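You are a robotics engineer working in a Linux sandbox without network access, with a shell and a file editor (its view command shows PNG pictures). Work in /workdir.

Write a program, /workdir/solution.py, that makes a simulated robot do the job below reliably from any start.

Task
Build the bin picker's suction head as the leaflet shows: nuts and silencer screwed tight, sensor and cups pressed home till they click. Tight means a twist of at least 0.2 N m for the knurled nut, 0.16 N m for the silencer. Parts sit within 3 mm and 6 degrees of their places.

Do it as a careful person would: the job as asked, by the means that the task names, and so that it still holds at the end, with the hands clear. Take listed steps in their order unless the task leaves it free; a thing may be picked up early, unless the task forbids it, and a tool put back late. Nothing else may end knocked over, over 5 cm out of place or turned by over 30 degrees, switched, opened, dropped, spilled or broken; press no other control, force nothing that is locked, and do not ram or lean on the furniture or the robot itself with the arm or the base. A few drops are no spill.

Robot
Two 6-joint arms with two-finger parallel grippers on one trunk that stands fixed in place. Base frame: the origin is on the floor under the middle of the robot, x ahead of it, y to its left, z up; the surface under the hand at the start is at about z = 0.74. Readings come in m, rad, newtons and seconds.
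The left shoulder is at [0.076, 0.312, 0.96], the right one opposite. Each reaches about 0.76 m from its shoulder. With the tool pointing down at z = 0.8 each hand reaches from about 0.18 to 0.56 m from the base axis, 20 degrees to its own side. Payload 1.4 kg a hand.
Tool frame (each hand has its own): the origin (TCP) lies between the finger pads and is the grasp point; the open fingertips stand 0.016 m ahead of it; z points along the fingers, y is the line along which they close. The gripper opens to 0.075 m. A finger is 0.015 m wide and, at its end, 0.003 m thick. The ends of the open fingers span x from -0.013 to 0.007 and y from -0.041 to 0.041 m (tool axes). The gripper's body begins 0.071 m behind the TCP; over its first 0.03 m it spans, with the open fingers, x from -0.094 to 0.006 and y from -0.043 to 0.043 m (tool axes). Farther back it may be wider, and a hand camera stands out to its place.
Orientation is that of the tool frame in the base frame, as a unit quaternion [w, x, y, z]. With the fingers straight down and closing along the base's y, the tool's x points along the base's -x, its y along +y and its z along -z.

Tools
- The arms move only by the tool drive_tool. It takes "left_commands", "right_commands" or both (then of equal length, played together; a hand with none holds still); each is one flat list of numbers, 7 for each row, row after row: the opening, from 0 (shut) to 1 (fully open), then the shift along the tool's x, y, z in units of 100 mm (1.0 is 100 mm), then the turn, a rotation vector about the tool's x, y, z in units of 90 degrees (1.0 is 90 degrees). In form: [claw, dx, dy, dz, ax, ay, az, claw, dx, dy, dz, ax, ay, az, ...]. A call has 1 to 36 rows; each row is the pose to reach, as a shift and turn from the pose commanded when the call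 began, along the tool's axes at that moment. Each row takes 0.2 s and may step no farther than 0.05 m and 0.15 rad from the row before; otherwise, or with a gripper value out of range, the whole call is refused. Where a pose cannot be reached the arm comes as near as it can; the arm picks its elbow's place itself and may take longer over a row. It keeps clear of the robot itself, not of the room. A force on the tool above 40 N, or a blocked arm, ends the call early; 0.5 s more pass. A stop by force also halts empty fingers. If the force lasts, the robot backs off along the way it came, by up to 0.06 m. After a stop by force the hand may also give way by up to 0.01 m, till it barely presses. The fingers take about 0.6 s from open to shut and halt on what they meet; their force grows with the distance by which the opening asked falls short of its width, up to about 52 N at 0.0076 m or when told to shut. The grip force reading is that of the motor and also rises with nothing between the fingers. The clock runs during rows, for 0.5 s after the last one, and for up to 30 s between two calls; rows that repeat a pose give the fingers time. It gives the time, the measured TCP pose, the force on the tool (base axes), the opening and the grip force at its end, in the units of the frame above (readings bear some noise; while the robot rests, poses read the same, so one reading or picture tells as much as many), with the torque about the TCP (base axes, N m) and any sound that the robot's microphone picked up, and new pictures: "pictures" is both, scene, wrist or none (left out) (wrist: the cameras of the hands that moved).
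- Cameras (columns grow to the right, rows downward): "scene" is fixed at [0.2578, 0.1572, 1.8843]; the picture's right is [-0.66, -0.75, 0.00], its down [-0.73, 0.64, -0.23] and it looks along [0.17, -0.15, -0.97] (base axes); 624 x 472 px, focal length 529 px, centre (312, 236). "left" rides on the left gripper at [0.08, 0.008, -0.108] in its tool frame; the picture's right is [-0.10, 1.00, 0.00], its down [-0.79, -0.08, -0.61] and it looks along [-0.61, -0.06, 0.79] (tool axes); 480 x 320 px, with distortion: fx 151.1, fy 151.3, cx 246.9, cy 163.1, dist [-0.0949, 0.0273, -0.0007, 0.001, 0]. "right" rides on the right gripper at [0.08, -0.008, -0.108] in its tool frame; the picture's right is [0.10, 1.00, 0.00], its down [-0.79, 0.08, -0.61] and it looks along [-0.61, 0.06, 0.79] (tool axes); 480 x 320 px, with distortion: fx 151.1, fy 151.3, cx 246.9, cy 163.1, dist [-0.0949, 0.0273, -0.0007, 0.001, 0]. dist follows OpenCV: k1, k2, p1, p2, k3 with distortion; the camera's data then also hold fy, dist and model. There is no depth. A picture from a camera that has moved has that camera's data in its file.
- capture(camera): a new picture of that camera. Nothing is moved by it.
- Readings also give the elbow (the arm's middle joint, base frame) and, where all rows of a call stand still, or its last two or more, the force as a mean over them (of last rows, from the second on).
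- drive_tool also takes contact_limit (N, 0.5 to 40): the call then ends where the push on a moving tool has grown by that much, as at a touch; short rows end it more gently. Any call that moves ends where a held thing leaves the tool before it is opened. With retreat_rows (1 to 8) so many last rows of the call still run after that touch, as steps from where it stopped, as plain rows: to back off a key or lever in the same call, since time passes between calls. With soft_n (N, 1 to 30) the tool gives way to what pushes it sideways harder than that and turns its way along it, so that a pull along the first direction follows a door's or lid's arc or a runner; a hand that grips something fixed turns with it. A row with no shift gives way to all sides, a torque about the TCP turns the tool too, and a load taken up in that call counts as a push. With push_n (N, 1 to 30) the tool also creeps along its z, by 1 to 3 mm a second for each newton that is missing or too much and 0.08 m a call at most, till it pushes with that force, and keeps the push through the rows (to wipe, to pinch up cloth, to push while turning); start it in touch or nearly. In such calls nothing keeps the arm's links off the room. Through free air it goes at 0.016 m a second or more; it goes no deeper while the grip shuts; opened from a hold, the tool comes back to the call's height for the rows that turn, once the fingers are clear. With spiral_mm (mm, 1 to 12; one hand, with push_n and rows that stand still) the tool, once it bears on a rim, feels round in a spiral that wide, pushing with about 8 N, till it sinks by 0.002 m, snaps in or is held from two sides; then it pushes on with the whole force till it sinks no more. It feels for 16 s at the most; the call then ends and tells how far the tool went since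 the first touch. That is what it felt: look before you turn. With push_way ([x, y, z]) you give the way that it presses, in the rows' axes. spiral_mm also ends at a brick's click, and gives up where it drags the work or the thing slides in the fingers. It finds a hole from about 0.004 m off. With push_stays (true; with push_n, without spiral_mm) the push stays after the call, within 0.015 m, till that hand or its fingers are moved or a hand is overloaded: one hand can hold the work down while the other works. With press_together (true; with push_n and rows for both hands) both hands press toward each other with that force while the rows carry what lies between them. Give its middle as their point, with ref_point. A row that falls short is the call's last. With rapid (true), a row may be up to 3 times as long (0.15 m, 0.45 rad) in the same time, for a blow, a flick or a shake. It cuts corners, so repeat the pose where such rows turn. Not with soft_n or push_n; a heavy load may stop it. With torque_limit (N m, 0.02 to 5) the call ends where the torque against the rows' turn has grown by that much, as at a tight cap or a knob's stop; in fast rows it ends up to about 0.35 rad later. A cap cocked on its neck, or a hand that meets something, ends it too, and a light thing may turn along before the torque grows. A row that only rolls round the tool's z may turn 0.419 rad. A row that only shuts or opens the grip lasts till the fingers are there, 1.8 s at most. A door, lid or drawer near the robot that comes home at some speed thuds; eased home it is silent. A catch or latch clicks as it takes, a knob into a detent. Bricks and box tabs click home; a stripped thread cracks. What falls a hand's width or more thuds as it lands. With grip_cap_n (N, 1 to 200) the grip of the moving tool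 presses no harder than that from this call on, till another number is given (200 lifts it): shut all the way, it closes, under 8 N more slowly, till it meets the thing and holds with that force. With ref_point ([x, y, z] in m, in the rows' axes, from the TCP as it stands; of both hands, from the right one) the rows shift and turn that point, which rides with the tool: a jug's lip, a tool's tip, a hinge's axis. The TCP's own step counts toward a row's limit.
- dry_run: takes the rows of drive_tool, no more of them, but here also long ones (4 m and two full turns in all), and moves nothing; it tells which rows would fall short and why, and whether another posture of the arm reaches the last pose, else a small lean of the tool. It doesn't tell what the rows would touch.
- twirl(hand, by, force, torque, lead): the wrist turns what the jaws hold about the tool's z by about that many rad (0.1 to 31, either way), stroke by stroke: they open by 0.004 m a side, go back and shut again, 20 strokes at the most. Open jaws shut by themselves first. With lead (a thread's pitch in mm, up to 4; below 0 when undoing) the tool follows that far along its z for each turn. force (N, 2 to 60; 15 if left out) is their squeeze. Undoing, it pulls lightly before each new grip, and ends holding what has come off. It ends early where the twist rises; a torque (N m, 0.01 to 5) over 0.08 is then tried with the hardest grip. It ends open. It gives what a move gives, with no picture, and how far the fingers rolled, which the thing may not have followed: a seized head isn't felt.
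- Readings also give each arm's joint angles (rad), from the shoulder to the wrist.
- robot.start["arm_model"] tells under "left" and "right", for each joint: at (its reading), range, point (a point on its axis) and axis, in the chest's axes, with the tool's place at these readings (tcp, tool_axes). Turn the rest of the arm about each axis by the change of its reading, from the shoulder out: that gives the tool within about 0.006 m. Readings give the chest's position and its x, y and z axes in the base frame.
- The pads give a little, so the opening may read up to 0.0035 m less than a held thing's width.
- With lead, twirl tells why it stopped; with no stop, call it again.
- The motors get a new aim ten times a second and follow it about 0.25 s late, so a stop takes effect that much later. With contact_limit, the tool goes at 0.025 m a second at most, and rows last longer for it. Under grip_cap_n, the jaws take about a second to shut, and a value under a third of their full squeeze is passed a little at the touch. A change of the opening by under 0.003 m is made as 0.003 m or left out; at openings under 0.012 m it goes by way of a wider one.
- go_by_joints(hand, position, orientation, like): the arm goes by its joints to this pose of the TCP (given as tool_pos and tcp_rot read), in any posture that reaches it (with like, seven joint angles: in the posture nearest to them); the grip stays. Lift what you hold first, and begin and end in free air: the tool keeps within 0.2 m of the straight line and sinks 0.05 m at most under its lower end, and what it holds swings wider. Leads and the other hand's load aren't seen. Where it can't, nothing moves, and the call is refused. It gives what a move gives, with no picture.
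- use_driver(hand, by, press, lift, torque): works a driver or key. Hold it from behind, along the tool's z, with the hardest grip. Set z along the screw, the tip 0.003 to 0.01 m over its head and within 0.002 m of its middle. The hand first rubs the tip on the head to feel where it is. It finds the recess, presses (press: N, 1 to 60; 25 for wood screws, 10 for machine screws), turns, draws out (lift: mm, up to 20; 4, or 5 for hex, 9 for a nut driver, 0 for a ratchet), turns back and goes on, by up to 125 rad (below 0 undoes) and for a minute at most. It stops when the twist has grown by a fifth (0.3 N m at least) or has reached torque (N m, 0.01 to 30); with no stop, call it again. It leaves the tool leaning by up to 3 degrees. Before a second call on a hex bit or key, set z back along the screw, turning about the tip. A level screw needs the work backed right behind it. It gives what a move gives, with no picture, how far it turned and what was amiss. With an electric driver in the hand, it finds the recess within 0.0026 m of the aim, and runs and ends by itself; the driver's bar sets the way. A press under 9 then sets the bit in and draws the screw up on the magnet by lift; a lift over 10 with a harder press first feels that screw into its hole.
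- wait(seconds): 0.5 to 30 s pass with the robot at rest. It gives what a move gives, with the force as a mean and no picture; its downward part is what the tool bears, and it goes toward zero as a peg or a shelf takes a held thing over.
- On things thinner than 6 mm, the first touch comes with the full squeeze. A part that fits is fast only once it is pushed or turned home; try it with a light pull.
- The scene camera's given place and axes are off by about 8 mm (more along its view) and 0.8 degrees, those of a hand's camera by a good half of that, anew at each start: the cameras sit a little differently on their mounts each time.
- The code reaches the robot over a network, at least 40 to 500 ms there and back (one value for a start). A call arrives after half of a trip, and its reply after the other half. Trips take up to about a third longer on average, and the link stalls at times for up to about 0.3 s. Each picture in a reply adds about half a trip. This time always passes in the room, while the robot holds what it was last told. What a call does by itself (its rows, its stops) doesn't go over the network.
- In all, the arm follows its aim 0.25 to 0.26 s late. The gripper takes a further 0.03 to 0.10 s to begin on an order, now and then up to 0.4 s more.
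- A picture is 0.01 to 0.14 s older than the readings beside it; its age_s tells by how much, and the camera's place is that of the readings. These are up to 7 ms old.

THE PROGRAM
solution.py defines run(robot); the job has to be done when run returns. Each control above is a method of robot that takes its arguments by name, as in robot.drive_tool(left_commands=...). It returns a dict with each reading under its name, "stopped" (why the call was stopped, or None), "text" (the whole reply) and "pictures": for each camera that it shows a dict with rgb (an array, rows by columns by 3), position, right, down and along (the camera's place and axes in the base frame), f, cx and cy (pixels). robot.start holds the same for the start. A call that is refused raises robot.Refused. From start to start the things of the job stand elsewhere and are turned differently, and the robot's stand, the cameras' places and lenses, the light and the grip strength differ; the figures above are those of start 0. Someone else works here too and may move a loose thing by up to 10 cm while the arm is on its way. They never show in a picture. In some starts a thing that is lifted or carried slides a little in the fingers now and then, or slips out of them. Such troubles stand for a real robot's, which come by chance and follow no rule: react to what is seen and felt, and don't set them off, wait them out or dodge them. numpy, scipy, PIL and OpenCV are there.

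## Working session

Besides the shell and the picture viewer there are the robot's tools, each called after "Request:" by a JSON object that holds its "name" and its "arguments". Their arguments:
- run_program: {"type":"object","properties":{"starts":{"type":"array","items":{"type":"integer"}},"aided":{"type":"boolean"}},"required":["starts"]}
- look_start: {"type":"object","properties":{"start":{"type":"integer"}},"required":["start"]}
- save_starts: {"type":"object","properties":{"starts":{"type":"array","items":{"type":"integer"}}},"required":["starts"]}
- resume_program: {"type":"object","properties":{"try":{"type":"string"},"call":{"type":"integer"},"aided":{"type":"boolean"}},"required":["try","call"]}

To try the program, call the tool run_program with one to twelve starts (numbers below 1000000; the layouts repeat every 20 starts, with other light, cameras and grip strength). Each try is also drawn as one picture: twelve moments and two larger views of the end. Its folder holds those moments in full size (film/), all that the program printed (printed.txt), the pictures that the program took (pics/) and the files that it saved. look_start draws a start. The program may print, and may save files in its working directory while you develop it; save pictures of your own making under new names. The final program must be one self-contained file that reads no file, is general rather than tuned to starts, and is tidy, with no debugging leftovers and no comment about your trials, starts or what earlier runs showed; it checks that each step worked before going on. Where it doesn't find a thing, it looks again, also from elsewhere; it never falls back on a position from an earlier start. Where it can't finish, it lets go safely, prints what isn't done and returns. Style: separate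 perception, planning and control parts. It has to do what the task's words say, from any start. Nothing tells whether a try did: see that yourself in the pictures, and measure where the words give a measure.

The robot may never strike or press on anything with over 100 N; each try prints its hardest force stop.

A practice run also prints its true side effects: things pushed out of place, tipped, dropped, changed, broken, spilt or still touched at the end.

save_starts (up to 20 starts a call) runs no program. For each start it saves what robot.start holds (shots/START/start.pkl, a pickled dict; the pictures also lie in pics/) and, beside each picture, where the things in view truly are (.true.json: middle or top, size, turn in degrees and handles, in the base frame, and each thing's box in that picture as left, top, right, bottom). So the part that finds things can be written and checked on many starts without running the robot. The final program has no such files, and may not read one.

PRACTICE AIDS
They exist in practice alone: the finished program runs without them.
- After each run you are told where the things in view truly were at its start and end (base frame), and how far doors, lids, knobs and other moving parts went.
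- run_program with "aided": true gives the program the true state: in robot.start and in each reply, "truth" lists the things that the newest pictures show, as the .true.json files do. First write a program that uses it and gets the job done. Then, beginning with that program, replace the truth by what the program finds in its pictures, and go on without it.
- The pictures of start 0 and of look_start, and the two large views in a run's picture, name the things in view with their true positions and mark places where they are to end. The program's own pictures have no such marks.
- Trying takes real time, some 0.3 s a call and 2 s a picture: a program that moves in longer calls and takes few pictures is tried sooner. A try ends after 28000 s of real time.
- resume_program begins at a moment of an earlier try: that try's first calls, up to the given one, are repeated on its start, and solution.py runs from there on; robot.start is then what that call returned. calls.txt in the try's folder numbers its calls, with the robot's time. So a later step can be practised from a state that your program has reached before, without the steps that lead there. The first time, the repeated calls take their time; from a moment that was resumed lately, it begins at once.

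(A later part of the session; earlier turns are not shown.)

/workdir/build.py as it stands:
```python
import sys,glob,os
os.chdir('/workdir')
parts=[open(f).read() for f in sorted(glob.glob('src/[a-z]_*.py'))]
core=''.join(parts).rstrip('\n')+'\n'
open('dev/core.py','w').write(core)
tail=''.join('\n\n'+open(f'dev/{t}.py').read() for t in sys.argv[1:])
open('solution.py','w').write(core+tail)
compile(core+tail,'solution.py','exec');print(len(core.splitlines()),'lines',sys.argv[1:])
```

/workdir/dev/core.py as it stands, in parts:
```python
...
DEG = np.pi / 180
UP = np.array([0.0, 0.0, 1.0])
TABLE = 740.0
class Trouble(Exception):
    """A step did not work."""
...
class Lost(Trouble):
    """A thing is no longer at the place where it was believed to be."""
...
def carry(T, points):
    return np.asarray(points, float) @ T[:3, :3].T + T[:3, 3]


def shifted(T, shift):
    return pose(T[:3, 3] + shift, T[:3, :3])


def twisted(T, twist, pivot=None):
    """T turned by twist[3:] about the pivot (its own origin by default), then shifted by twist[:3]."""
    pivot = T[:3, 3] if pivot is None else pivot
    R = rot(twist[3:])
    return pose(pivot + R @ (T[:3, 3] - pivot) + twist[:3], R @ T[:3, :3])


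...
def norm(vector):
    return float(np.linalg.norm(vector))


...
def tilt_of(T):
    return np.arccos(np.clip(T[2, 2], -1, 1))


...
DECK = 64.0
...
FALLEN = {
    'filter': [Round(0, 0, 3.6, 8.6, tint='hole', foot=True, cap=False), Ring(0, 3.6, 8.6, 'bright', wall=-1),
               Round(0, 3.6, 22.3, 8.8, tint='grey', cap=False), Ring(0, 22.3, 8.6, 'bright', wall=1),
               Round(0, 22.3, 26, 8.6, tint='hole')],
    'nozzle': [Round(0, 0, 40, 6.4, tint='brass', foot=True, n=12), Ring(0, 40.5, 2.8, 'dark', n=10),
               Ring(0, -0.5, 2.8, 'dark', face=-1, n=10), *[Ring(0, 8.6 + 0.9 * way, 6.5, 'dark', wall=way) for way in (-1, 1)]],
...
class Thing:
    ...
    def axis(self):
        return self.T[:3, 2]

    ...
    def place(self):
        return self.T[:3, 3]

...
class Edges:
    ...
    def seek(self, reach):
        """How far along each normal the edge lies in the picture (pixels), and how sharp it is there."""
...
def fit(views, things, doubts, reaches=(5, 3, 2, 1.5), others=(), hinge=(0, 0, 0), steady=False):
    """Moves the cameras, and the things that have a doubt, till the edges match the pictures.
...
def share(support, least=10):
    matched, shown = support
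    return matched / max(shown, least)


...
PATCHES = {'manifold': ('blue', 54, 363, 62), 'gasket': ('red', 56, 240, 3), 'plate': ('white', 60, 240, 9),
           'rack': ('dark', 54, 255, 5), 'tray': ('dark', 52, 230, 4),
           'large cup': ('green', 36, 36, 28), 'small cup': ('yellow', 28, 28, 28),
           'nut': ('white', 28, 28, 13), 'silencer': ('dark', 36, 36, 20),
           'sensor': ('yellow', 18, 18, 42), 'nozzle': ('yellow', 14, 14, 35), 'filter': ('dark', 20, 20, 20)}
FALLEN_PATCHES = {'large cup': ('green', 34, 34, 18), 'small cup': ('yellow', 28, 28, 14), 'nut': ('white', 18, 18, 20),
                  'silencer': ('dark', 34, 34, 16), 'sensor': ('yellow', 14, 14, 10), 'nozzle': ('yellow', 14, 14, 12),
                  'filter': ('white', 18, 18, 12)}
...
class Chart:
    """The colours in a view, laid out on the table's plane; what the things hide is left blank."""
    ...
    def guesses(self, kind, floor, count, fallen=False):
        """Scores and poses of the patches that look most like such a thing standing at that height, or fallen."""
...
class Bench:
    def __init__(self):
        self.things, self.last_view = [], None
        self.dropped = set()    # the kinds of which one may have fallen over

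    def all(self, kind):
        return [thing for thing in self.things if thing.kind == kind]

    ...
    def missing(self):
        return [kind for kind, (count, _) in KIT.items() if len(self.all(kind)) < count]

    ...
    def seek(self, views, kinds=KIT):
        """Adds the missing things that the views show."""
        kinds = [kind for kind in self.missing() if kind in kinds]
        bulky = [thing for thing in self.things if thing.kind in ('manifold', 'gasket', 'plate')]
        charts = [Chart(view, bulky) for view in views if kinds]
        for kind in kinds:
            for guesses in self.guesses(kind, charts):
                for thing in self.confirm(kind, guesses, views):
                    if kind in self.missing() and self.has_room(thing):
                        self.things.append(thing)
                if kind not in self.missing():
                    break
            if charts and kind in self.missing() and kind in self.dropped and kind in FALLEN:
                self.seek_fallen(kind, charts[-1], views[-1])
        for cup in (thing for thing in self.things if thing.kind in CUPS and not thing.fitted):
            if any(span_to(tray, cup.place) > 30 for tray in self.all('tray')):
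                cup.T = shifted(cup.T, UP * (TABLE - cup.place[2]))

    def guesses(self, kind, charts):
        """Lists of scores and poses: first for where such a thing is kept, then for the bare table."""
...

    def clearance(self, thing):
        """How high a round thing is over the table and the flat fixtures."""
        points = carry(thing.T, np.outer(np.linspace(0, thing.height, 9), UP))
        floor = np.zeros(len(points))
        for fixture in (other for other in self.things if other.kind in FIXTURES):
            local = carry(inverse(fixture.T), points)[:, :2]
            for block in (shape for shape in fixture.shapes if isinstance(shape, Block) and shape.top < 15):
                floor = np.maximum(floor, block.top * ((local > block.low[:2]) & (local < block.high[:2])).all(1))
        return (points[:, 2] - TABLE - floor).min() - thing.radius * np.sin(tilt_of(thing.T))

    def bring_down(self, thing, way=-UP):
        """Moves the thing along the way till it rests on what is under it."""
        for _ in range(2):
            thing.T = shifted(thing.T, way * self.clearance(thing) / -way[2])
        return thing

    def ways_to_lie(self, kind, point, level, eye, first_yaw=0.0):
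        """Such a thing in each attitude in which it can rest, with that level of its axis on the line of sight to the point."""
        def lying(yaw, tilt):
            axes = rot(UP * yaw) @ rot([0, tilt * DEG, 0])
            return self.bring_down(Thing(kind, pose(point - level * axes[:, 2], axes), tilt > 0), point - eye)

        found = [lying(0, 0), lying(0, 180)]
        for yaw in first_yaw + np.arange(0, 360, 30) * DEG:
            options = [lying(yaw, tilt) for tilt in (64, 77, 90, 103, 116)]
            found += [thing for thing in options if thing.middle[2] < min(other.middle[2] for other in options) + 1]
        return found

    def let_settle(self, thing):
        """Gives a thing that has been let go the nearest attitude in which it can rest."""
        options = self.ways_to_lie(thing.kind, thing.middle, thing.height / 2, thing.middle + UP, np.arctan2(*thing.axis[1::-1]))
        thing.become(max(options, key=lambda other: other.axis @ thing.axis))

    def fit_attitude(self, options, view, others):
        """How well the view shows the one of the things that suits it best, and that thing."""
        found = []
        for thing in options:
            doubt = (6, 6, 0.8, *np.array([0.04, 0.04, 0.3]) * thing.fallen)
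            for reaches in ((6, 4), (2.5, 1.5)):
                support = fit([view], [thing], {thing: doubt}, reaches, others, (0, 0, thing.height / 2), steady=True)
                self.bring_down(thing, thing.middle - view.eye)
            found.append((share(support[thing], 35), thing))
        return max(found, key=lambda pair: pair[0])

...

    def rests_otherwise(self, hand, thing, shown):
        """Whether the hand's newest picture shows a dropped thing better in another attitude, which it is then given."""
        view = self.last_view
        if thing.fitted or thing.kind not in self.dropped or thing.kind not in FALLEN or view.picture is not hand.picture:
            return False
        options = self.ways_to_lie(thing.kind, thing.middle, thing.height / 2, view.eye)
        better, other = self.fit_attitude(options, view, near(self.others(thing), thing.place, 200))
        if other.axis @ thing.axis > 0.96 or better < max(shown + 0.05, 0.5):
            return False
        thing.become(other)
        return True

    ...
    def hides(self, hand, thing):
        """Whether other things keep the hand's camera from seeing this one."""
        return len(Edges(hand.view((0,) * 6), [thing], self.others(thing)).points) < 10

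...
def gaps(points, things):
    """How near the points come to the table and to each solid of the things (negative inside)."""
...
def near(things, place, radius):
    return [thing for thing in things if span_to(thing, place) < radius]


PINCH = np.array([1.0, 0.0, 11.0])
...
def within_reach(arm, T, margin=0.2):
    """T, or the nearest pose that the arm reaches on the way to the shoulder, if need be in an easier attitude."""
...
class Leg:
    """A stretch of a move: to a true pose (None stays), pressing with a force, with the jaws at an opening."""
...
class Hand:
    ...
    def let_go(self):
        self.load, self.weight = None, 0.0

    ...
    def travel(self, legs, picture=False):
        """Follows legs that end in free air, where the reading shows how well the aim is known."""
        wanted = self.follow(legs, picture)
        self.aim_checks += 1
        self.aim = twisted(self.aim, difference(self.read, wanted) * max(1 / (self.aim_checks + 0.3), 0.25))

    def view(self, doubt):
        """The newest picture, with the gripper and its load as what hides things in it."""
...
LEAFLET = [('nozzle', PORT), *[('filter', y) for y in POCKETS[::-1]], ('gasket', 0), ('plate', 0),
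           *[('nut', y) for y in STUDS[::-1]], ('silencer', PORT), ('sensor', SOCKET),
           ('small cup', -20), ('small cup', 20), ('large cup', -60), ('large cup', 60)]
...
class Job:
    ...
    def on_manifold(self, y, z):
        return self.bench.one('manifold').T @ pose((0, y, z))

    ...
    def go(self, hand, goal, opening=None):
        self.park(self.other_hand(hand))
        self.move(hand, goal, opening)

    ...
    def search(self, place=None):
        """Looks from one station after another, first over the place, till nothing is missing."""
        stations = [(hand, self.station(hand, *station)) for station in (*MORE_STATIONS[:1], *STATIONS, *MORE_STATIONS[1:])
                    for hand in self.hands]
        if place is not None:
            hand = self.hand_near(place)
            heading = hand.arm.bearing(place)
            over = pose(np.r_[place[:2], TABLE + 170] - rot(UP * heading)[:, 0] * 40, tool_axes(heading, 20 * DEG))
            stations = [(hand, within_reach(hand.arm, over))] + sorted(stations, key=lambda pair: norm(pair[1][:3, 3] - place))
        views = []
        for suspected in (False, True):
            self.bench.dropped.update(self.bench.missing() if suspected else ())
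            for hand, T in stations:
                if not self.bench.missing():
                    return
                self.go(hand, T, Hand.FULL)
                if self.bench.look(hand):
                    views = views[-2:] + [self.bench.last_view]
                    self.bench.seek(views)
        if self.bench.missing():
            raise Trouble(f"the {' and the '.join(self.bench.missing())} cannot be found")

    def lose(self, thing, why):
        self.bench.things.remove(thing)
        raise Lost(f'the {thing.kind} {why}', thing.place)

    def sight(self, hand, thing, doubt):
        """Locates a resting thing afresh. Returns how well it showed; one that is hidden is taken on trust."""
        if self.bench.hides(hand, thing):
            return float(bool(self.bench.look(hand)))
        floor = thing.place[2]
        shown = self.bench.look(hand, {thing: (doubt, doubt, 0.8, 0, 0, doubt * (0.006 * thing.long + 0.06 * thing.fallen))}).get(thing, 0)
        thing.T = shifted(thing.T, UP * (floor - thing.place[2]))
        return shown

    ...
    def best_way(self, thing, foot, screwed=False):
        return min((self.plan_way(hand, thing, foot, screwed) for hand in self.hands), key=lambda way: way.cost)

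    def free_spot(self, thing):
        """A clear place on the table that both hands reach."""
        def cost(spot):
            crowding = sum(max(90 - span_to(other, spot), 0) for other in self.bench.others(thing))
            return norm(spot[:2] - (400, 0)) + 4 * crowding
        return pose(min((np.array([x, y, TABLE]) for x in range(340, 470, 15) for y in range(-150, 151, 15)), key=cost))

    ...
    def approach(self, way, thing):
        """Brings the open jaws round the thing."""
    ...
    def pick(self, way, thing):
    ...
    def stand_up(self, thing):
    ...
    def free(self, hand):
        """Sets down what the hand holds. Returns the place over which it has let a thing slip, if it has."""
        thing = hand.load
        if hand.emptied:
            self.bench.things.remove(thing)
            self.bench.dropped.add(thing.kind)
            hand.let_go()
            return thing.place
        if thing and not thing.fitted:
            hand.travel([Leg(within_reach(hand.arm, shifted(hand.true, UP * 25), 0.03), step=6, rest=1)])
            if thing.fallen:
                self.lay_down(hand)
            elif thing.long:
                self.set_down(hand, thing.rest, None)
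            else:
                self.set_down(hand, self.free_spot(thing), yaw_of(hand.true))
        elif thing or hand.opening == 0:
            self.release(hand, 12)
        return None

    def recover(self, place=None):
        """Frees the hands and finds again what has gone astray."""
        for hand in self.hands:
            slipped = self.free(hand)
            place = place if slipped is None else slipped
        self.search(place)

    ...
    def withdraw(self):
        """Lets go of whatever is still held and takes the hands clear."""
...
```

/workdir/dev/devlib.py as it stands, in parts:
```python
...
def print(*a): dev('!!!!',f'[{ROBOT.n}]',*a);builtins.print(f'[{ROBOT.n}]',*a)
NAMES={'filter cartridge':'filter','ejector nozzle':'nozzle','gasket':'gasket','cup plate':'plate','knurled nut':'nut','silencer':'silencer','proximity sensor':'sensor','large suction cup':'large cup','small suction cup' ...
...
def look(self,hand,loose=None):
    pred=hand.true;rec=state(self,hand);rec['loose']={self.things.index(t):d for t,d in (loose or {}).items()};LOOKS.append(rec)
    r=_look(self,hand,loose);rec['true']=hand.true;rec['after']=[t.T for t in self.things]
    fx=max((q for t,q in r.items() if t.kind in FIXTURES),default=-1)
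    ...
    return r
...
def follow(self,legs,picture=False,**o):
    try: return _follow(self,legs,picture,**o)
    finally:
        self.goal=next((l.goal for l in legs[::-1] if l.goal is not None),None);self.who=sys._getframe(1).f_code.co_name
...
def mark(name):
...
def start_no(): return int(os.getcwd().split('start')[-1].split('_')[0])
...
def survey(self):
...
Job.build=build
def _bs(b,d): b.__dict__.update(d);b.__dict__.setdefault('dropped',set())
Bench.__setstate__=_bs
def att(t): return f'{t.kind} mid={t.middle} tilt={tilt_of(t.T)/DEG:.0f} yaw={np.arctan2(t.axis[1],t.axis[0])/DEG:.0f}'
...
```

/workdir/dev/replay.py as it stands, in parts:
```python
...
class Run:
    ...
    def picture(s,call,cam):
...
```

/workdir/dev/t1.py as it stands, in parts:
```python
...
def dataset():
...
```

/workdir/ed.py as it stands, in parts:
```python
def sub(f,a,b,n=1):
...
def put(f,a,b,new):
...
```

View /workdir/v/c.png

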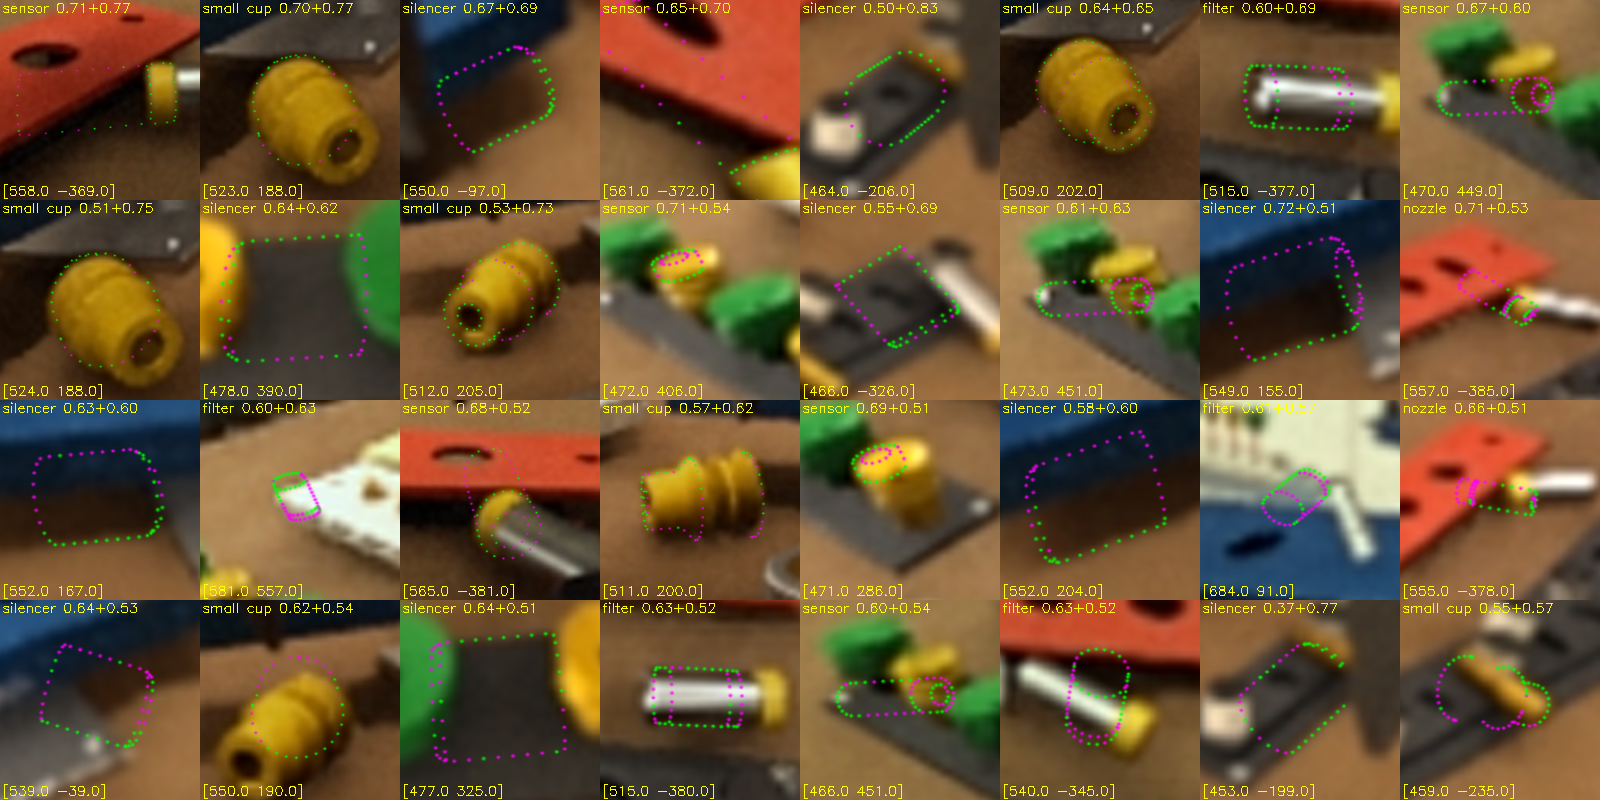

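```bash
cd /workdir/dev && cat n1.py n2.py | head -70; python3 -c "
import pickle,sys
sys.path.insert(0,'.')
import core
D=pickle.load(open('nuts.pkl','rb'));print(len(D),type(D[0]),D[0] if len(str(D[0]))<600 else str(D[0])[:600])"
```

```text
# dataset of close views of a nut on the table
from replay import *
D=[]
for d in sorted(glob.glob('/workdir/runs/03[2348]_*')+glob.glob('/workdir/runs/026_*')+glob.glob('/workdir/runs/024_*')):
    try: run=Run(d)
    except Exception as e: print(d,e);continue
    seen=set()
    for r in run.LOOKS[::-1]:
        if r['call'] in seen or r['load'] is not None or 'true' not in r: continue
        seen.add(r['call'])
        tr=[t for t in run.reply(r['call']).get('truth') or [] if 'nut' in t['name'] and t['centre'][2]<0.76]
        for t in tr:
            c=np.array(t['centre'])*1e3;M=next(T for k,T,f in r['things'] if k=='manifold');o=np.array([50,-50,0])*(int(d.split('start')[1])%20==16)
            c=carry(M@inverse(pose(np.array([565.5,49.5,740])+o)),c);tip=carry(r['true'],PINCH)
            kind='near' if norm(tip[:2]-c[:2])<15 and 25<tip[2]-740<60 else 'far' if tip[2]>880 and norm(tip[:2]-c[:2])<120 and r['width']>60 else None
            if kind and (kind=='near' or t['tilt']>45 or len(D)%3==0) and r['call']>7:
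                try: b,h,l=run.scene(r)
                except KeyError: continue
                v=h.view((0,)*6);v.picture=dict(v.picture);v.image=None
                D.append(dict(run=d.split('/')[-1],call=r['call'],kind=kind,c=c,tilt=t['tilt'],yaw=t['yaw'],view=v,gain=h.gain,others=[(x.kind,x.T) for x in b.things if norm(x.place[:2]-c[:2])>25 or x.kind!='nut']))
pickle.dump(D,open('nuts.pkl','wb'))
import collections;print(collections.Counter((x['kind'],round(x['tilt']/90)) for x in D))
from replay import *
import time
D=pickle.load(open('nuts.pkl','rb'));rng=np.random.default_rng(0)
def trials(x):
    v=x['view'];v.image=v.picture['rgb'].astype(np.float32)*np.float32(x['gain']);others=near([Thing(k,T) for k,T in x['others']],x['c'],200)
    p=np.r_[x['c'][:2]+rng.normal(0,2.5,2),TABLE];out={}
    for st in STANCES['nut']:
        best=(-1,)
        for yaw in (np.arange(0,360,45)*DEG if 'lying' in st else [0]):
            t=Thing('nut',pose(p,rot(UP*yaw)),st)
            s=fit([v],[t],{t:(6,6,0.8,0,0,0.3*t.lying)},(6,4,2.5,1.5),others,steady=True)[t]
            best=max(best,(share(s,35),s,t),key=lambda a:a[0])
        out[st]=best
    return out
if __name__=='__main__':
  R=[];t0=time.time()
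  for x in D:
    o=trials(x);x['view'].image=None;k=[0,2,1][round(x['tilt']/90)];q=[o[s][0] for s in STANCES['nut']];m=q[k]-max(q[:k]+q[k+1:]);R.append((x['kind'],k,m,q[k]))
    if k or m<0.08: print(x['run'],x['call'],x['kind'],k,np.round(q,2).tolist(),[o[s][1] for s in o],f'{m:.2f}',f"yaw {yaw_of(o['lying nut'][2].T)/DEG:.0f}" if k==2 else '',o[STANCES['nut'][k]][2].place[:2]-x['c'][:2])
  for kind in('near','far'):
    m=np.array([r[2:] for r in R if r[0]==kind and r[1]==0]);print(kind,len(m),np.percentile(m,[0,5,25,50,75],axis=0).T.round(2).tolist())
  print((time.time()-t0)/len(D))
117 <class 'dict'> {'run': '024_start0', 'call': 168, 'kind': 'near', 'c': array([476.37145259, 151.09635123, 748.        ]), 'tilt': 0, 'yaw': -90.0, 'view': <core.View object at 0x7ff9061e27b0>, 'gain': array([1.00251989, 1.06087451, 1.1107034 ]), 'others': [('manifold', array([[ 9.99979784e-01,  6.35858463e-03,  0.00000000e+00,
         5.67236924e+02],
       [-6.35858463e-03,  9.99979784e-01,  0.00000000e+00,
         5.10165522e+01],
       [ 0.00000000e+00,  0.00000000e+00,  1.00000000e+00,
         7.40000000e+02],
       [ 0.00000000e+00,  0.00000000e+00,  0.00000000e+00,
         1.00000000e+00]])), ('
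```

```bash
cd /workdir && cat > /tmp/e3.py <<'EOF'
import sys; sys.path.insert(0,'/workdir')
from ed import *
sub('d',"""        self.dropped = set()    # the kinds of which one may have fallen over
""","""        self.dropped = {}       # the kinds of which one may have fallen over, and about where
        self.phantoms = []      # the fallen things that were not there when the hand came for them
""")
sub('d',"""            if charts and kind in self.missing() and kind in self.dropped and kind in FALLEN:
                self.seek_fallen(kind, charts[-1], views[-1])
""","""            if views and kind in self.missing() and kind in self.dropped and kind in FALLEN:
                self.seek_fallen(kind, views[-1])
""")
put('d',"    def fit_attitude","    def rests_otherwise",'''    def can_lie(self, thing, others):
        """Whether the other things leave it room, and it is not one that turned out to be a phantom."""
        core = min(thing.radius, thing.height / 2)
        points = carry(thing.T, np.outer(np.linspace(core, thing.height - core, 3), UP))
        return (gaps(points, near(others, thing.middle, 70)).min() > 0.65 * core
                and all(norm(thing.middle - other.middle) > 8 for other in self.phantoms))

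    def fit_attitude(self, options, view, others):
        """How well the view shows the one of the things that suits it best, and that thing."""
        found = []
        for thing in options:
            doubt = (6, 6, 0.8, *np.array([0.04, 0.04, 0.3]) * thing.fallen)
            for reaches in ((6, 4), (2.5, 1.5)):
                support = fit([view], [thing], {thing: doubt}, reaches, others, (0, 0, thing.height / 2), steady=True)
                self.bring_down(thing, thing.middle - view.eye)
            found.append((share(support[thing], 35) * self.can_lie(thing, others), thing))
        return max(found, key=lambda pair: pair[0])

    def seek_fallen(self, kind, view):
        """Adds the best match that the view holds for such a thing, the more readily the nearer to where it was dropped."""
        colour, _, _, height = FALLEN_PATCHES[kind]
        chart, found = Chart(view, [thing for thing in self.things if PATCHES[thing.kind][0] == colour]), []
        for score, T in chart.guesses(kind, TABLE, 8, fallen=True):
            point = T[:3, 3] + UP * height
            merit = score - norm((point - self.dropped[kind])[:2]) / 700
            if merit > 0.15:
                level = 41 if kind == 'sensor' else Thing(kind, T).height / 2
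                shown, thing = self.fit_attitude(self.ways_to_lie(kind, point, level, view.eye), view, near(self.things, point, 200))
                if shown > 0.5 and shown + merit > 0.95:
                    found.append((2 * shown + merit, thing))
        self.things += [thing for _, thing in sorted(found, key=lambda pair: -pair[0])[:1]]

''')
EOF
python3 /tmp/e3.py && python3 build.py devlib && cd dev && export OMP_NUM_THREADS=1 OPENBLAS_NUM_THREADS=1 && cat > t8.py <<'EOF'
from t1 import *
import time
D=dataset();HOME={'sensor':(476,-390),'nozzle':(476,-180),'filter':(476,-285)}
for x in sorted(D,key=lambda x:x['kind']):
    b=x['bench'];k=x['kind'];out=[]
    b.dropped={k:x['c']+[30,30,0]}
    for n,v,f in [v for v in x['views'] if v[2]]:
        m=len(b.things);b.seek_fallen(k,v)
        if len(b.things)>m:
            t=b.things.pop();out.append(f'{n}: d{norm(t.middle-x["c"]):.0f} t{tilt_of(t.T)/DEG:.0f} y{np.arctan2(t.axis[1],t.axis[0])/DEG:.0f}')
        else: out.append(f'{n}: -')
    print(x['run'][-3:],k,x['t']['tilt'],x['c'].round(),' | '.join(out))
N=pickle.load(open('nuts.pkl','rb'));rng=np.random.default_rng(0);M=[]
for x in N:
    v=x['view'];v.image=v.picture['rgb'].astype(np.float32)*np.float32(x['gain']);b=Bench();b.things=[Thing(k,T) for k,T in x['others']]
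    if x['kind']=='near':
        res=[b.fit_attitude([o],v,near(b.things,x['c'],200)) for o in b.ways_to_lie('nut',x['c']+rng.normal(0,2,3)*[1,1,0],7.6,v.eye)]
        right=max([q for q,t in res if abs(tilt_of(t.T)/DEG-x['tilt'])<40]);wrong=max([q for q,t in res if abs(tilt_of(t.T)/DEG-x['tilt'])>=40])
        M.append((round(x['tilt']/90),right,wrong))
        if x['tilt']>40 or right-wrong<0.08: print(x['run'],x['call'],'near',x['tilt'],f'{right:.2f} {wrong:.2f}')
    elif x['tilt']>40:
        b.dropped={'nut':x['c']+[20,20,0]};m=len(b.things);b.seek_fallen('nut',v)
        print(x['run'],x['call'],'far',x['tilt'],[(round(norm(t.middle-x['c'])),round(tilt_of(t.T)/DEG)) for t in b.things[m:]])
    v.image=None
M=np.array(M);u=M[M[:,0]==0];print(len(u),np.percentile(u[:,1],[0,5,50])*100,np.percentile(u[:,1]-u[:,2],[0,5,25,50])*100)
EOF
python3 t8.py
```

```text
1875 lines ['devlib']
120 filter 90 [348.0 -240.0 749.0] 37: d216 t90 y98 | 38: - | 39: -
122 filter 90 [545.0 -302.0 749.0] 40: d2 t90 y101 | 41: d2 t89 y-96 | 42: d1 t89 y109
122 large cup 180 [535.0 330.0 757.0] 61: d5 t89 y-119 | 62: d1 t90 y-125 | 63: d4 t90 y92
123 large cup 180 [397.0 480.0 757.0] 56: d2 t179 y-74 | 57: - | 58: d2 t180 y177
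120 nozzle 90 [206.0 -392.0 747.0] 28: d3 t88 y117 | 29: - | 30: -
122 nozzle 90 [471.0 -211.0 758.0] 30: d1 t91 y-63 | 31: - | 32: -
123 nozzle 90 [465.0 -247.0 758.0] 26: d1 t115 y-165 | 27: d3 t89 y171 | 28: -
127 nozzle 90 [466.0 -210.0 758.0] 25: d2 t87 y131 | 26: d197 t92 y-8 | 27: -
120 sensor 90 [515.0 -384.0 749.0] 13: d2 t89 y-79 | 14: - | 15: d3 t90 y-77
122 sensor 90 [524.0 -330.0 749.0] 15: d2 t90 y-114 | 16: - | 17: d3 t92 y-112
123 sensor 117 [453.0 -370.0 758.0] 14: d2 t116 y-170 | 15: - | 16: d2 t116 y-169
127 sensor 90 [532.0 -392.0 749.0] 13: - | 14: - | 15: d3 t90 y39
123 silencer 90 [383.0 27.0 756.0] 44: d2 t90 y57 | 45: d1 t88 y58 | 46: d1 t88 y58
120 small cup 88 [463.0 188.0 753.0] 64: d1 t92 y-141 | 65: d2 t90 y-154 | 66: d1 t92 y43
122 small cup 88 [464.0 167.0 753.0] 72: d1 t92 y-26 | 73: d2 t90 y-23 | 74: d1 t91 y-15
123 small cup 180 [539.0 330.0 757.0] 67: d1 t177 y6 | 68: d1 t178 y32 | 69: d1 t178 y7
127 small cup 88 [537.0 390.0 753.0] 48: d4 t90 y-104 | 49: d2 t92 y65 | 50: d9 t90 y-86
026_start8 188 far 90 [(3, 88)]
026_start8 186 far 90 [(2, 90)]
026_start8 178 near 90 0.03 0.11
026_start8 176 far 90 [(1, 90)]
032_start85 104 near 0 0.03 0.09
032_start85 21 near 0 0.00 0.00
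033_start113 161 near 180 0.90 0.54
033_start113 159 far 180 []
033_start116 197 near 180 0.78 0.59
033_start116 94 far 180 []
033_start5 119 near 0 0.17 0.17
033_start5 30 near 0 0.00 0.00
033_start5 22 near 0 0.00 0.00
034_start113 160 near 180 0.78 0.55
038_start116 231 near 90 0.81 0.37
038_start116 229 near 90 0.64 0.42
038_start116 228 near 90 0.77 0.35
038_start116 227 near 90 0.79 0.35
038_start116 226 near 90 0.66 0.38
038_start116 225 far 90 [(3, 90)]
038_start116 222 near 90 0.79 0.37
038_start116 221 near 90 0.77 0.44
038_start116 220 near 90 0.65 0.37
038_start116 219 near 90 0.69 0.38
038_start116 218 far 90 [(11, 87)]
038_start116 217 far 90 [(3, 91)]
038_start116 216 near 90 0.77 0.39
038_start116 209 near 180 0.78 0.43
038_start116 207 near 180 0.94 0.46
038_start116 206 near 180 0.94 0.43
038_start116 205 near 180 0.80 0.49
038_start116 204 far 180 []
038_start116 201 near 180 0.90 0.60
038_start116 200 near 180 0.90 0.45
038_start116 199 near 180 0.71 0.46
038_start116 198 near 180 0.96 0.54
038_start116 197 far 180 []
038_start116 196 far 180 []
81 [0.0 17.1 84.9] [-5.7 0.0 23.2 28.1]
```

```bash
cd /workdir && cat > /tmp/e4.py <<'EOF'
import sys; sys.path.insert(0,'/workdir')
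from ed import *
sub('d',"merit = score - norm((point - self.dropped[kind])[:2]) / 700","merit = score - min(norm((point - self.dropped[kind])[:2]) / 700, 0.3)")
put('g',"        views = []\n        for suspected","    def sight","""        for _ in range(2):
            views = []
            for hand, T in stations:
                if self.bench.missing():
                    self.go(hand, T, Hand.FULL)
                    if self.bench.look(hand):
                        views = views[-2:] + [self.bench.last_view]
                        self.bench.seek(views)
            if not self.bench.missing():
                return
            self.bench.suspect_fall(place)
        raise Trouble(f"the {' and the '.join(self.bench.missing())} cannot be found")

    def lose(self, thing, why):
        self.bench.things.remove(thing)
        self.bench.phantoms += [thing] * thing.fallen
        raise Lost(f'the {thing.kind} {why}', thing.middle)

""")
sub('d',"    def clearance(self, thing):",'''    def suspect_fall(self, place):
        """Widens the search: what is still missing may have fallen over near the place."""
        self.phantoms = []
        for kind in self.missing() if place is not None else ():
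            self.dropped.setdefault(kind, place)

    def clearance(self, thing):''')
sub('g',"self.bench.dropped.add(thing.kind)","self.bench.dropped[thing.kind] = thing.place")
sub('g',"            if self.bench.hides(hand, thing):\n                self.lose(thing, 'is not between the jaws')","            if self.bench.hides(hand, thing) or (thing.fallen and hand.width < 6):\n                self.lose(thing, 'is not between the jaws')")
sub('g',"raise Lost(f'the {thing.kind} {why}', thing.middle)","raise Lost(f'the {thing.kind} {why}', thing.place)")
s=open('dev/devlib.py').read()
s=s.replace("b.__dict__.setdefault('dropped',set())","b.__dict__.setdefault('phantoms',[]);b.dropped=b.__dict__.get('dropped') if isinstance(b.__dict__.get('dropped'),dict) else {}")
open('dev/devlib.py','w').write(s)
open('dev/x21.py','w').write('''DROPS={0:('sensor','nut'),1:('nozzle','silencer'),2:('filter','small cup'),3:('large cup','nut')}
def drop(job,robot,kind,rng):
    B=job.bench;thing=B.all(kind)[-1 if kind=='filter' else 0];y=[y for k,y in LEAFLET if k==kind][0]
    way=job.best_way(thing,job.on_manifold(y,DECK));hand=way.hand
    job.pick(way,thing)
    up=shifted(hand.true,UP*rng.uniform(20,36));a=rng.uniform(0,2*np.pi);k={'silencer':0.6,'nut':0.9}.get(kind,0.4)
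    tw=np.r_[rng.normal(0,6,2),0,np.cos(a)*k,np.sin(a)*k,0]
    T=within_reach(hand.arm,twisted(up,tw,carry(up,PINCH)),0.1)
    hand.travel([Leg(up,step=8),Leg(T,rest=1)]);place=thing.place;hand.let_go();B.things.remove(thing);B.dropped[kind]=place
    hand.follow([Leg(opening=75,rest=6),Leg(within_reach(hand.arm,shifted(T,UP*60)),rest=4)],picture=True)
    return place
def states(robot,kind): return [((np.array(t['centre'])*1e3).round().tolist(),t['tilt']) for t in robot.truth if NAMES.get(t['name'])==kind and (t['tilt']>10 or kind not in ('filter',))]
def exp(robot):
    job=Job(robot);job.survey();rng=np.random.default_rng(start_no());B=job.bench
    for kind in DROPS[start_no()%4]:
        mark('drop '+kind);known=list(B.all(kind))
        try: place=drop(job,robot,kind,rng)
        except Trouble as e: print('drop failed',e);job.recover();continue
        for n in range(8):
            try:
                job.recover(place)
                if n==0: print(kind,'lies',states(robot,kind))
                thing=next(t for t in B.all(kind) if t not in known);print('found',att(thing))
                if thing.fallen: job.stand_up(thing)
                way=job.best_way(thing,job.free_spot(thing));job.approach(way,thing)
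                way.hand.follow([Leg(shifted(way.hand.true,UP*40),rest=1)],picture=True)
                print(kind,'UP',states(robot,kind));break
            except Trouble as e: print('again',e);place=getattr(e,'place',None)
    job.withdraw()
''')
EOF
python3 /tmp/e4.py && python3 build.py devlib x21
```

```text
1882 lines ['devlib', 'x21']
```

Request:
{"name": "run_program", "arguments": {"starts": [120,121,122,123], "aided": true}}

```text
start 120: the program ran to its end; ended at 902 s after 291 calls; force stops 0; side effects: none; picture: runs/043_start120/film.png
truly, at the start (base frame, m): filter cartridge middle [0.476, -0.18, 0.757], turned -90.0 degrees; filter cartridge middle [0.476, -0.264, 0.757], turned -90.0 degrees; filter cartridge middle [0.476, -0.306, 0.757], turned -90.0 degrees; filter cartridge middle [0.476, -0.39, 0.757], turned -90.0 degrees; ejector nozzle middle [0.476, -0.222, 0.764], turned -90.0 degrees; gasket middle [0.581, -0.305, 0.756], turned -90.0 degrees; cup plate middle [0.581, 0.405, 0.769], turned -90.0 degrees; knurled nut middle [0.474, 0.149, 0.748], turned -90.0 degrees; knurled nut middle [0.425, 0.202, 0.748], turned -63.0 degrees; silencer middle [0.431, -0.02, 0.758], turned -59.0 degrees; proximity sensor middle [0.476, -0.348, 0.766], turned -90.0 degrees; large suction cup middle [0.476, 0.478, 0.763], turned -90.0 degrees; small suction cup middle [0.476, 0.416, 0.763], turned -90.0 degrees; small suction cup middle [0.476, 0.292, 0.763], turned -90.0 degrees; large suction cup middle [0.476, 0.354, 0.763], turned -90.0 degrees
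truly, at the end (base frame, m): filter cartridge middle [0.476, -0.18, 0.757], turned -90.0 degrees; filter cartridge middle [0.476, -0.264, 0.757], turned -90.0 degrees; filter cartridge middle [0.476, -0.306, 0.757], turned -90.0 degrees; filter cartridge middle [0.476, -0.39, 0.757], turned -90.0 degrees; ejector nozzle middle [0.476, -0.222, 0.764], turned -90.0 degrees; gasket middle [0.581, -0.305, 0.756], turned -90.0 degrees; cup plate middle [0.581, 0.405, 0.769], turned -90.0 degrees; knurled nut middle [0.474, 0.149, 0.748], turned -90.0 degrees; knurled nut middle [0.424, 0.204, 0.748], turned -53.0 degrees; silencer middle [0.431, -0.02, 0.758], turned -59.0 degrees; proximity sensor middle [0.404, -0.152, 0.749], turned -91.0 degrees; large suction cup middle [0.476, 0.478, 0.763], turned -90.0 degrees; small suction cup middle [0.476, 0.416, 0.763], turned -90.0 degrees; small suction cup middle [0.476, 0.292, 0.763], turned -90.0 degrees; large suction cup middle [0.476, 0.354, 0.763], turned -90.0 degrees
[18] sensor lies [([499.0, -353.0, 758.0], 118)]
[18] found sensor mid=[492.1 -350.6 759.2] tilt=104 yaw=0
[51] again the sensor does not stand up
[51] found sensor mid=[399.7 -152.5 748.9] tilt=90 yaw=-3
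[83] again the sensor does not stand up
[83] found sensor mid=[404.7 -150.8 748.9] tilt=90 yaw=-1
[115] again the sensor does not stand up
[115] found sensor mid=[405.7 -149.0 748.9] tilt=90 yaw=-1
[149] again the sensor does not stand up
[149] found sensor mid=[401.2 -151.0 748.9] tilt=90 yaw=-3
[181] again the sensor does not stand up
[181] found sensor mid=[405.5 -150.7 748.9] tilt=90 yaw=-1
[213] again the sensor does not stand up
[213] found sensor mid=[405.1 -152.4 748.9] tilt=90 yaw=-3
[245] again the sensor does not stand up
[245] found sensor mid=[406.6 -152.0 748.9] tilt=90 yaw=-2
[280] again the sensor does not stand up
[287] nut lies [([474.0, 149.0, 748.0], 0), ([424.0, 204.0, 748.0], 0)]
[287] found nut mid=[426.9 205.6 747.6] tilt=0 yaw=0
[290] nut UP [([474.0, 149.0, 748.0], 0), ([424.0, 204.0, 748.0], 0)]

start 121: the program ran to its end; ended at 175 s after 43 calls; force stops 0; side effects: none; picture: runs/043_start121/film.png
truly, at the start (base frame, m): filter cartridge middle [0.476, -0.18, 0.757], turned -90.0 degrees; filter cartridge middle [0.476, -0.264, 0.757], turned -90.0 degrees; filter cartridge middle [0.476, -0.306, 0.757], turned -90.0 degrees; filter cartridge middle [0.476, -0.39, 0.757], turned -90.0 degrees; ejector nozzle middle [0.476, -0.222, 0.764], turned -90.0 degrees; gasket middle [0.581, -0.305, 0.756], turned -90.0 degrees; cup plate middle [0.581, 0.405, 0.769], turned -90.0 degrees; knurled nut middle [0.405, 0.077, 0.748], turned -57.0 degrees; knurled nut middle [0.473, 0.224, 0.748], turned -53.0 degrees; silencer middle [0.372, -0.047, 0.758], turned -90.0 degrees; proximity sensor middle [0.476, -0.348, 0.766], turned -90.0 degrees; large suction cup middle [0.476, 0.478, 0.763], turned -90.0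 degrees; small suction cup middle [0.476, 0.416, 0.763], turned -90.0 degrees; small suction cup middle [0.476, 0.292, 0.763], turned -90.0 degrees; large suction cup middle [0.476, 0.354, 0.763], turned -90.0 degrees
truly, at the end (base frame, m): filter cartridge middle [0.476, -0.18, 0.757], turned -90.0 degrees; filter cartridge middle [0.476, -0.264, 0.757], turned -90.0 degrees; filter cartridge middle [0.476, -0.306, 0.757], turned -90.0 degrees; filter cartridge middle [0.476, -0.39, 0.757], turned -90.0 degrees; ejector nozzle middle [0.348, -0.121, 0.76], turned -49.0 degrees; gasket middle [0.581, -0.305, 0.756], turned -90.0 degrees; cup plate middle [0.581, 0.405, 0.769], turned -90.0 degrees; knurled nut middle [0.405, 0.077, 0.748], turned -57.0 degrees; knurled nut middle [0.473, 0.224, 0.748], turned -53.0 degrees; silencer middle [0.409, -0.041, 0.758], turned -90.0 degrees; proximity sensor middle [0.476, -0.348, 0.766], turned -90.0 degrees; small suction cup middle [0.476, 0.416, 0.763], turned -90.0 degrees; small suction cup middle [0.476, 0.292, 0.763], turned -90.0 degrees; large suction cup middle [0.476, 0.354, 0.763], turned -90.0 degrees
[18] nozzle lies [([396.0, -145.0, 747.0], 90)]
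[18] found nozzle mid=[397.7 -148.4 746.7] tilt=89 yaw=-151
[31] nozzle UP [([348.0, -121.0, 760.0], 0)]
[38] silencer lies [([409.0, -41.0, 758.0], 0)]
[38] found silencer mid=[411.6 -44.7 757.8] tilt=0 yaw=0
[42] silencer UP [([409.0, -41.0, 758.0], 0)]

start 122: the program ran to its end; ended at 936 s after 286 calls; force stops 0; side effects: none; picture: runs/043_start122/film.png
truly, at the start (base frame, m): filter cartridge middle [0.476, -0.18, 0.757], turned -90.0 degrees; filter cartridge middle [0.476, -0.264, 0.757], turned -90.0 degrees; filter cartridge middle [0.476, -0.306, 0.757], turned -90.0 degrees; filter cartridge middle [0.476, -0.39, 0.757], turned -90.0 degrees; ejector nozzle middle [0.476, -0.222, 0.764], turned -90.0 degrees; gasket middle [0.581, -0.305, 0.756], turned -90.0 degrees; cup plate middle [0.581, 0.405, 0.769], turned -90.0 degrees; knurled nut middle [0.438, 0.041, 0.748], turned -125.0 degrees; knurled nut middle [0.501, 0.127, 0.748], turned -125.0 degrees; silencer middle [0.492, -0.056, 0.758], turned -105.0 degrees; proximity sensor middle [0.476, -0.348, 0.766], turned -90.0 degrees; large suction cup middle [0.476, 0.478, 0.763], turned -90.0 degrees; small suction cup middle [0.476, 0.416, 0.763], turned -90.0 degrees; small suction cup middle [0.476, 0.292, 0.763], turned -90.0 degrees; large suction cup middle [0.476, 0.354, 0.763], turned -90.0 degrees
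truly, at the end (base frame, m): filter cartridge middle [0.476, -0.18, 0.757], turned -90.0 degrees; filter cartridge middle [0.476, -0.264, 0.757], turned -90.0 degrees; filter cartridge middle [0.402, -0.149, 0.749], turned 88.0 degrees; filter cartridge middle [0.476, -0.39, 0.757], turned -90.0 degrees; ejector nozzle middle [0.476, -0.222, 0.764], turned -90.0 degrees; gasket middle [0.581, -0.305, 0.756], turned -90.0 degrees; cup plate middle [0.581, 0.405, 0.769], turned -90.0 degrees; knurled nut middle [0.438, 0.041, 0.748], turned -125.0 degrees; knurled nut middle [0.501, 0.127, 0.748], turned -125.0 degrees; silencer middle [0.492, -0.056, 0.758], turned -105.0 degrees; proximity sensor middle [0.476, -0.348, 0.766], turned -90.0 degrees; large suction cup middle [0.476, 0.478, 0.763], turned -90.0 degrees; small suction cup middle [0.474, 0.399, 0.763], turned -91.0 degrees; small suction cup middle [0.476, 0.292, 0.763], turned -90.0 degrees; large suction cup middle [0.476, 0.354, 0.763], turned -90.0 degrees
[13] filter lies [([357.0, -347.0, 749.0], 90)]
[13] found filter mid=[360.1 -349.9 748.9] tilt=90 yaw=31
[46] again the filter does not stand up
[46] found filter mid=[401.4 -151.3 748.8] tilt=90 yaw=-2
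[80] again the filter does not stand up
[80] found filter mid=[404.5 -150.7 748.8] tilt=90 yaw=-0
[112] again the filter does not stand up
[112] found filter mid=[403.5 -153.2 748.8] tilt=90 yaw=-2
[144] again the filter does not stand up
[144] found filter mid=[403.1 -152.4 748.8] tilt=90 yaw=-2
[176] again the filter does not stand up
[176] found filter mid=[403.7 -150.6 748.8] tilt=90 yaw=-1
[208] again the filter does not stand up
[208] found filter mid=[403.9 -152.8 748.8] tilt=90 yaw=-1
[240] again the filter does not stand up
[240] found filter mid=[404.6 -152.7 748.8] tilt=90 yaw=-1
[272] again the filter does not stand up
[280] small cup lies [([474.0, 399.0, 763.0], 0), ([476.0, 292.0, 763.0], 0)]
[280] found small cup mid=[473.5 398.8 763.0] tilt=0 yaw=0
[285] small cup UP [([474.0, 399.0, 763.0], 0), ([476.0, 292.0, 763.0], 0)]

start 123: the program ran to its end; ended at 1792 s after 340 calls; force stops 0; side effects: none; picture: runs/043_start123/film.png
truly, at the start (base frame, m): filter cartridge middle [0.476, -0.18, 0.757], turned -90.0 degrees; filter cartridge middle [0.476, -0.264, 0.757], turned -90.0 degrees; filter cartridge middle [0.476, -0.306, 0.757], turned -90.0 degrees; filter cartridge middle [0.476, -0.39, 0.757], turned -90.0 degrees; ejector nozzle middle [0.476, -0.222, 0.764], turned -90.0 degrees; gasket middle [0.581, -0.305, 0.756], turned -90.0 degrees; cup plate middle [0.581, 0.405, 0.769], turned -90.0 degrees; knurled nut middle [0.497, 0.025, 0.748], turned -95.0 degrees; knurled nut middle [0.429, 0.217, 0.748], turned -124.0 degrees; silencer middle [0.499, -0.111, 0.758], turned -87.0 degrees; proximity sensor middle [0.476, -0.348, 0.766], turned -90.0 degrees; large suction cup middle [0.476, 0.478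, 0.763], turned -90.0 degrees; small suction cup middle [0.476, 0.416, 0.763], turned -90.0 degrees; small suction cup middle [0.476, 0.292, 0.763], turned -90.0 degrees; large suction cup middle [0.476, 0.354, 0.763], turned -90.0 degrees
truly, at the end (base frame, m): filter cartridge middle [0.476, -0.18, 0.757], turned -90.0 degrees; filter cartridge middle [0.476, -0.264, 0.757], turned -90.0 degrees; filter cartridge middle [0.476, -0.306, 0.757], turned -90.0 degrees; filter cartridge middle [0.476, -0.39, 0.757], turned -90.0 degrees; ejector nozzle middle [0.476, -0.222, 0.764], turned -90.0 degrees; gasket middle [0.581, -0.305, 0.756], turned -90.0 degrees; cup plate middle [0.581, 0.405, 0.769], turned -90.0 degrees; knurled nut middle [0.497, 0.025, 0.748], turned -95.0 degrees; knurled nut middle [0.897, 0.312, 0.754], turned 9.0 degrees; silencer middle [0.499, -0.111, 0.758], turned -87.0 degrees; proximity sensor middle [0.476, -0.348, 0.766], turned -90.0 degrees; large suction cup middle [0.482, 0.492, 0.763], turned -90.0 degrees; small suction cup middle [0.476, 0.416, 0.763], turned -90.0 degrees; small suction cup middle [0.476, 0.292, 0.763], turned -90.0 degrees; large suction cup middle [0.476, 0.354, 0.763], turned -90.0 degrees
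[15] large cup lies [([482.0, 492.0, 763.0], 0), ([476.0, 354.0, 763.0], 0)]
[15] found large cup mid=[484.1 493.9 763.0] tilt=0 yaw=0
[18] large cup UP [([482.0, 492.0, 763.0], 0), ([476.0, 354.0, 763.0], 0)]
[52] again the nut cannot be found
[100] again the nut cannot be found
[116] found nut mid=[463.3 263.4 755.7] tilt=63 yaw=87
[118] again the nut is not where it was
[147] again the nut cannot be found
[195] again the nut cannot be found
[243] again the nut cannot be found
[291] again the nut cannot be found
[339] again the nut cannot be found
```

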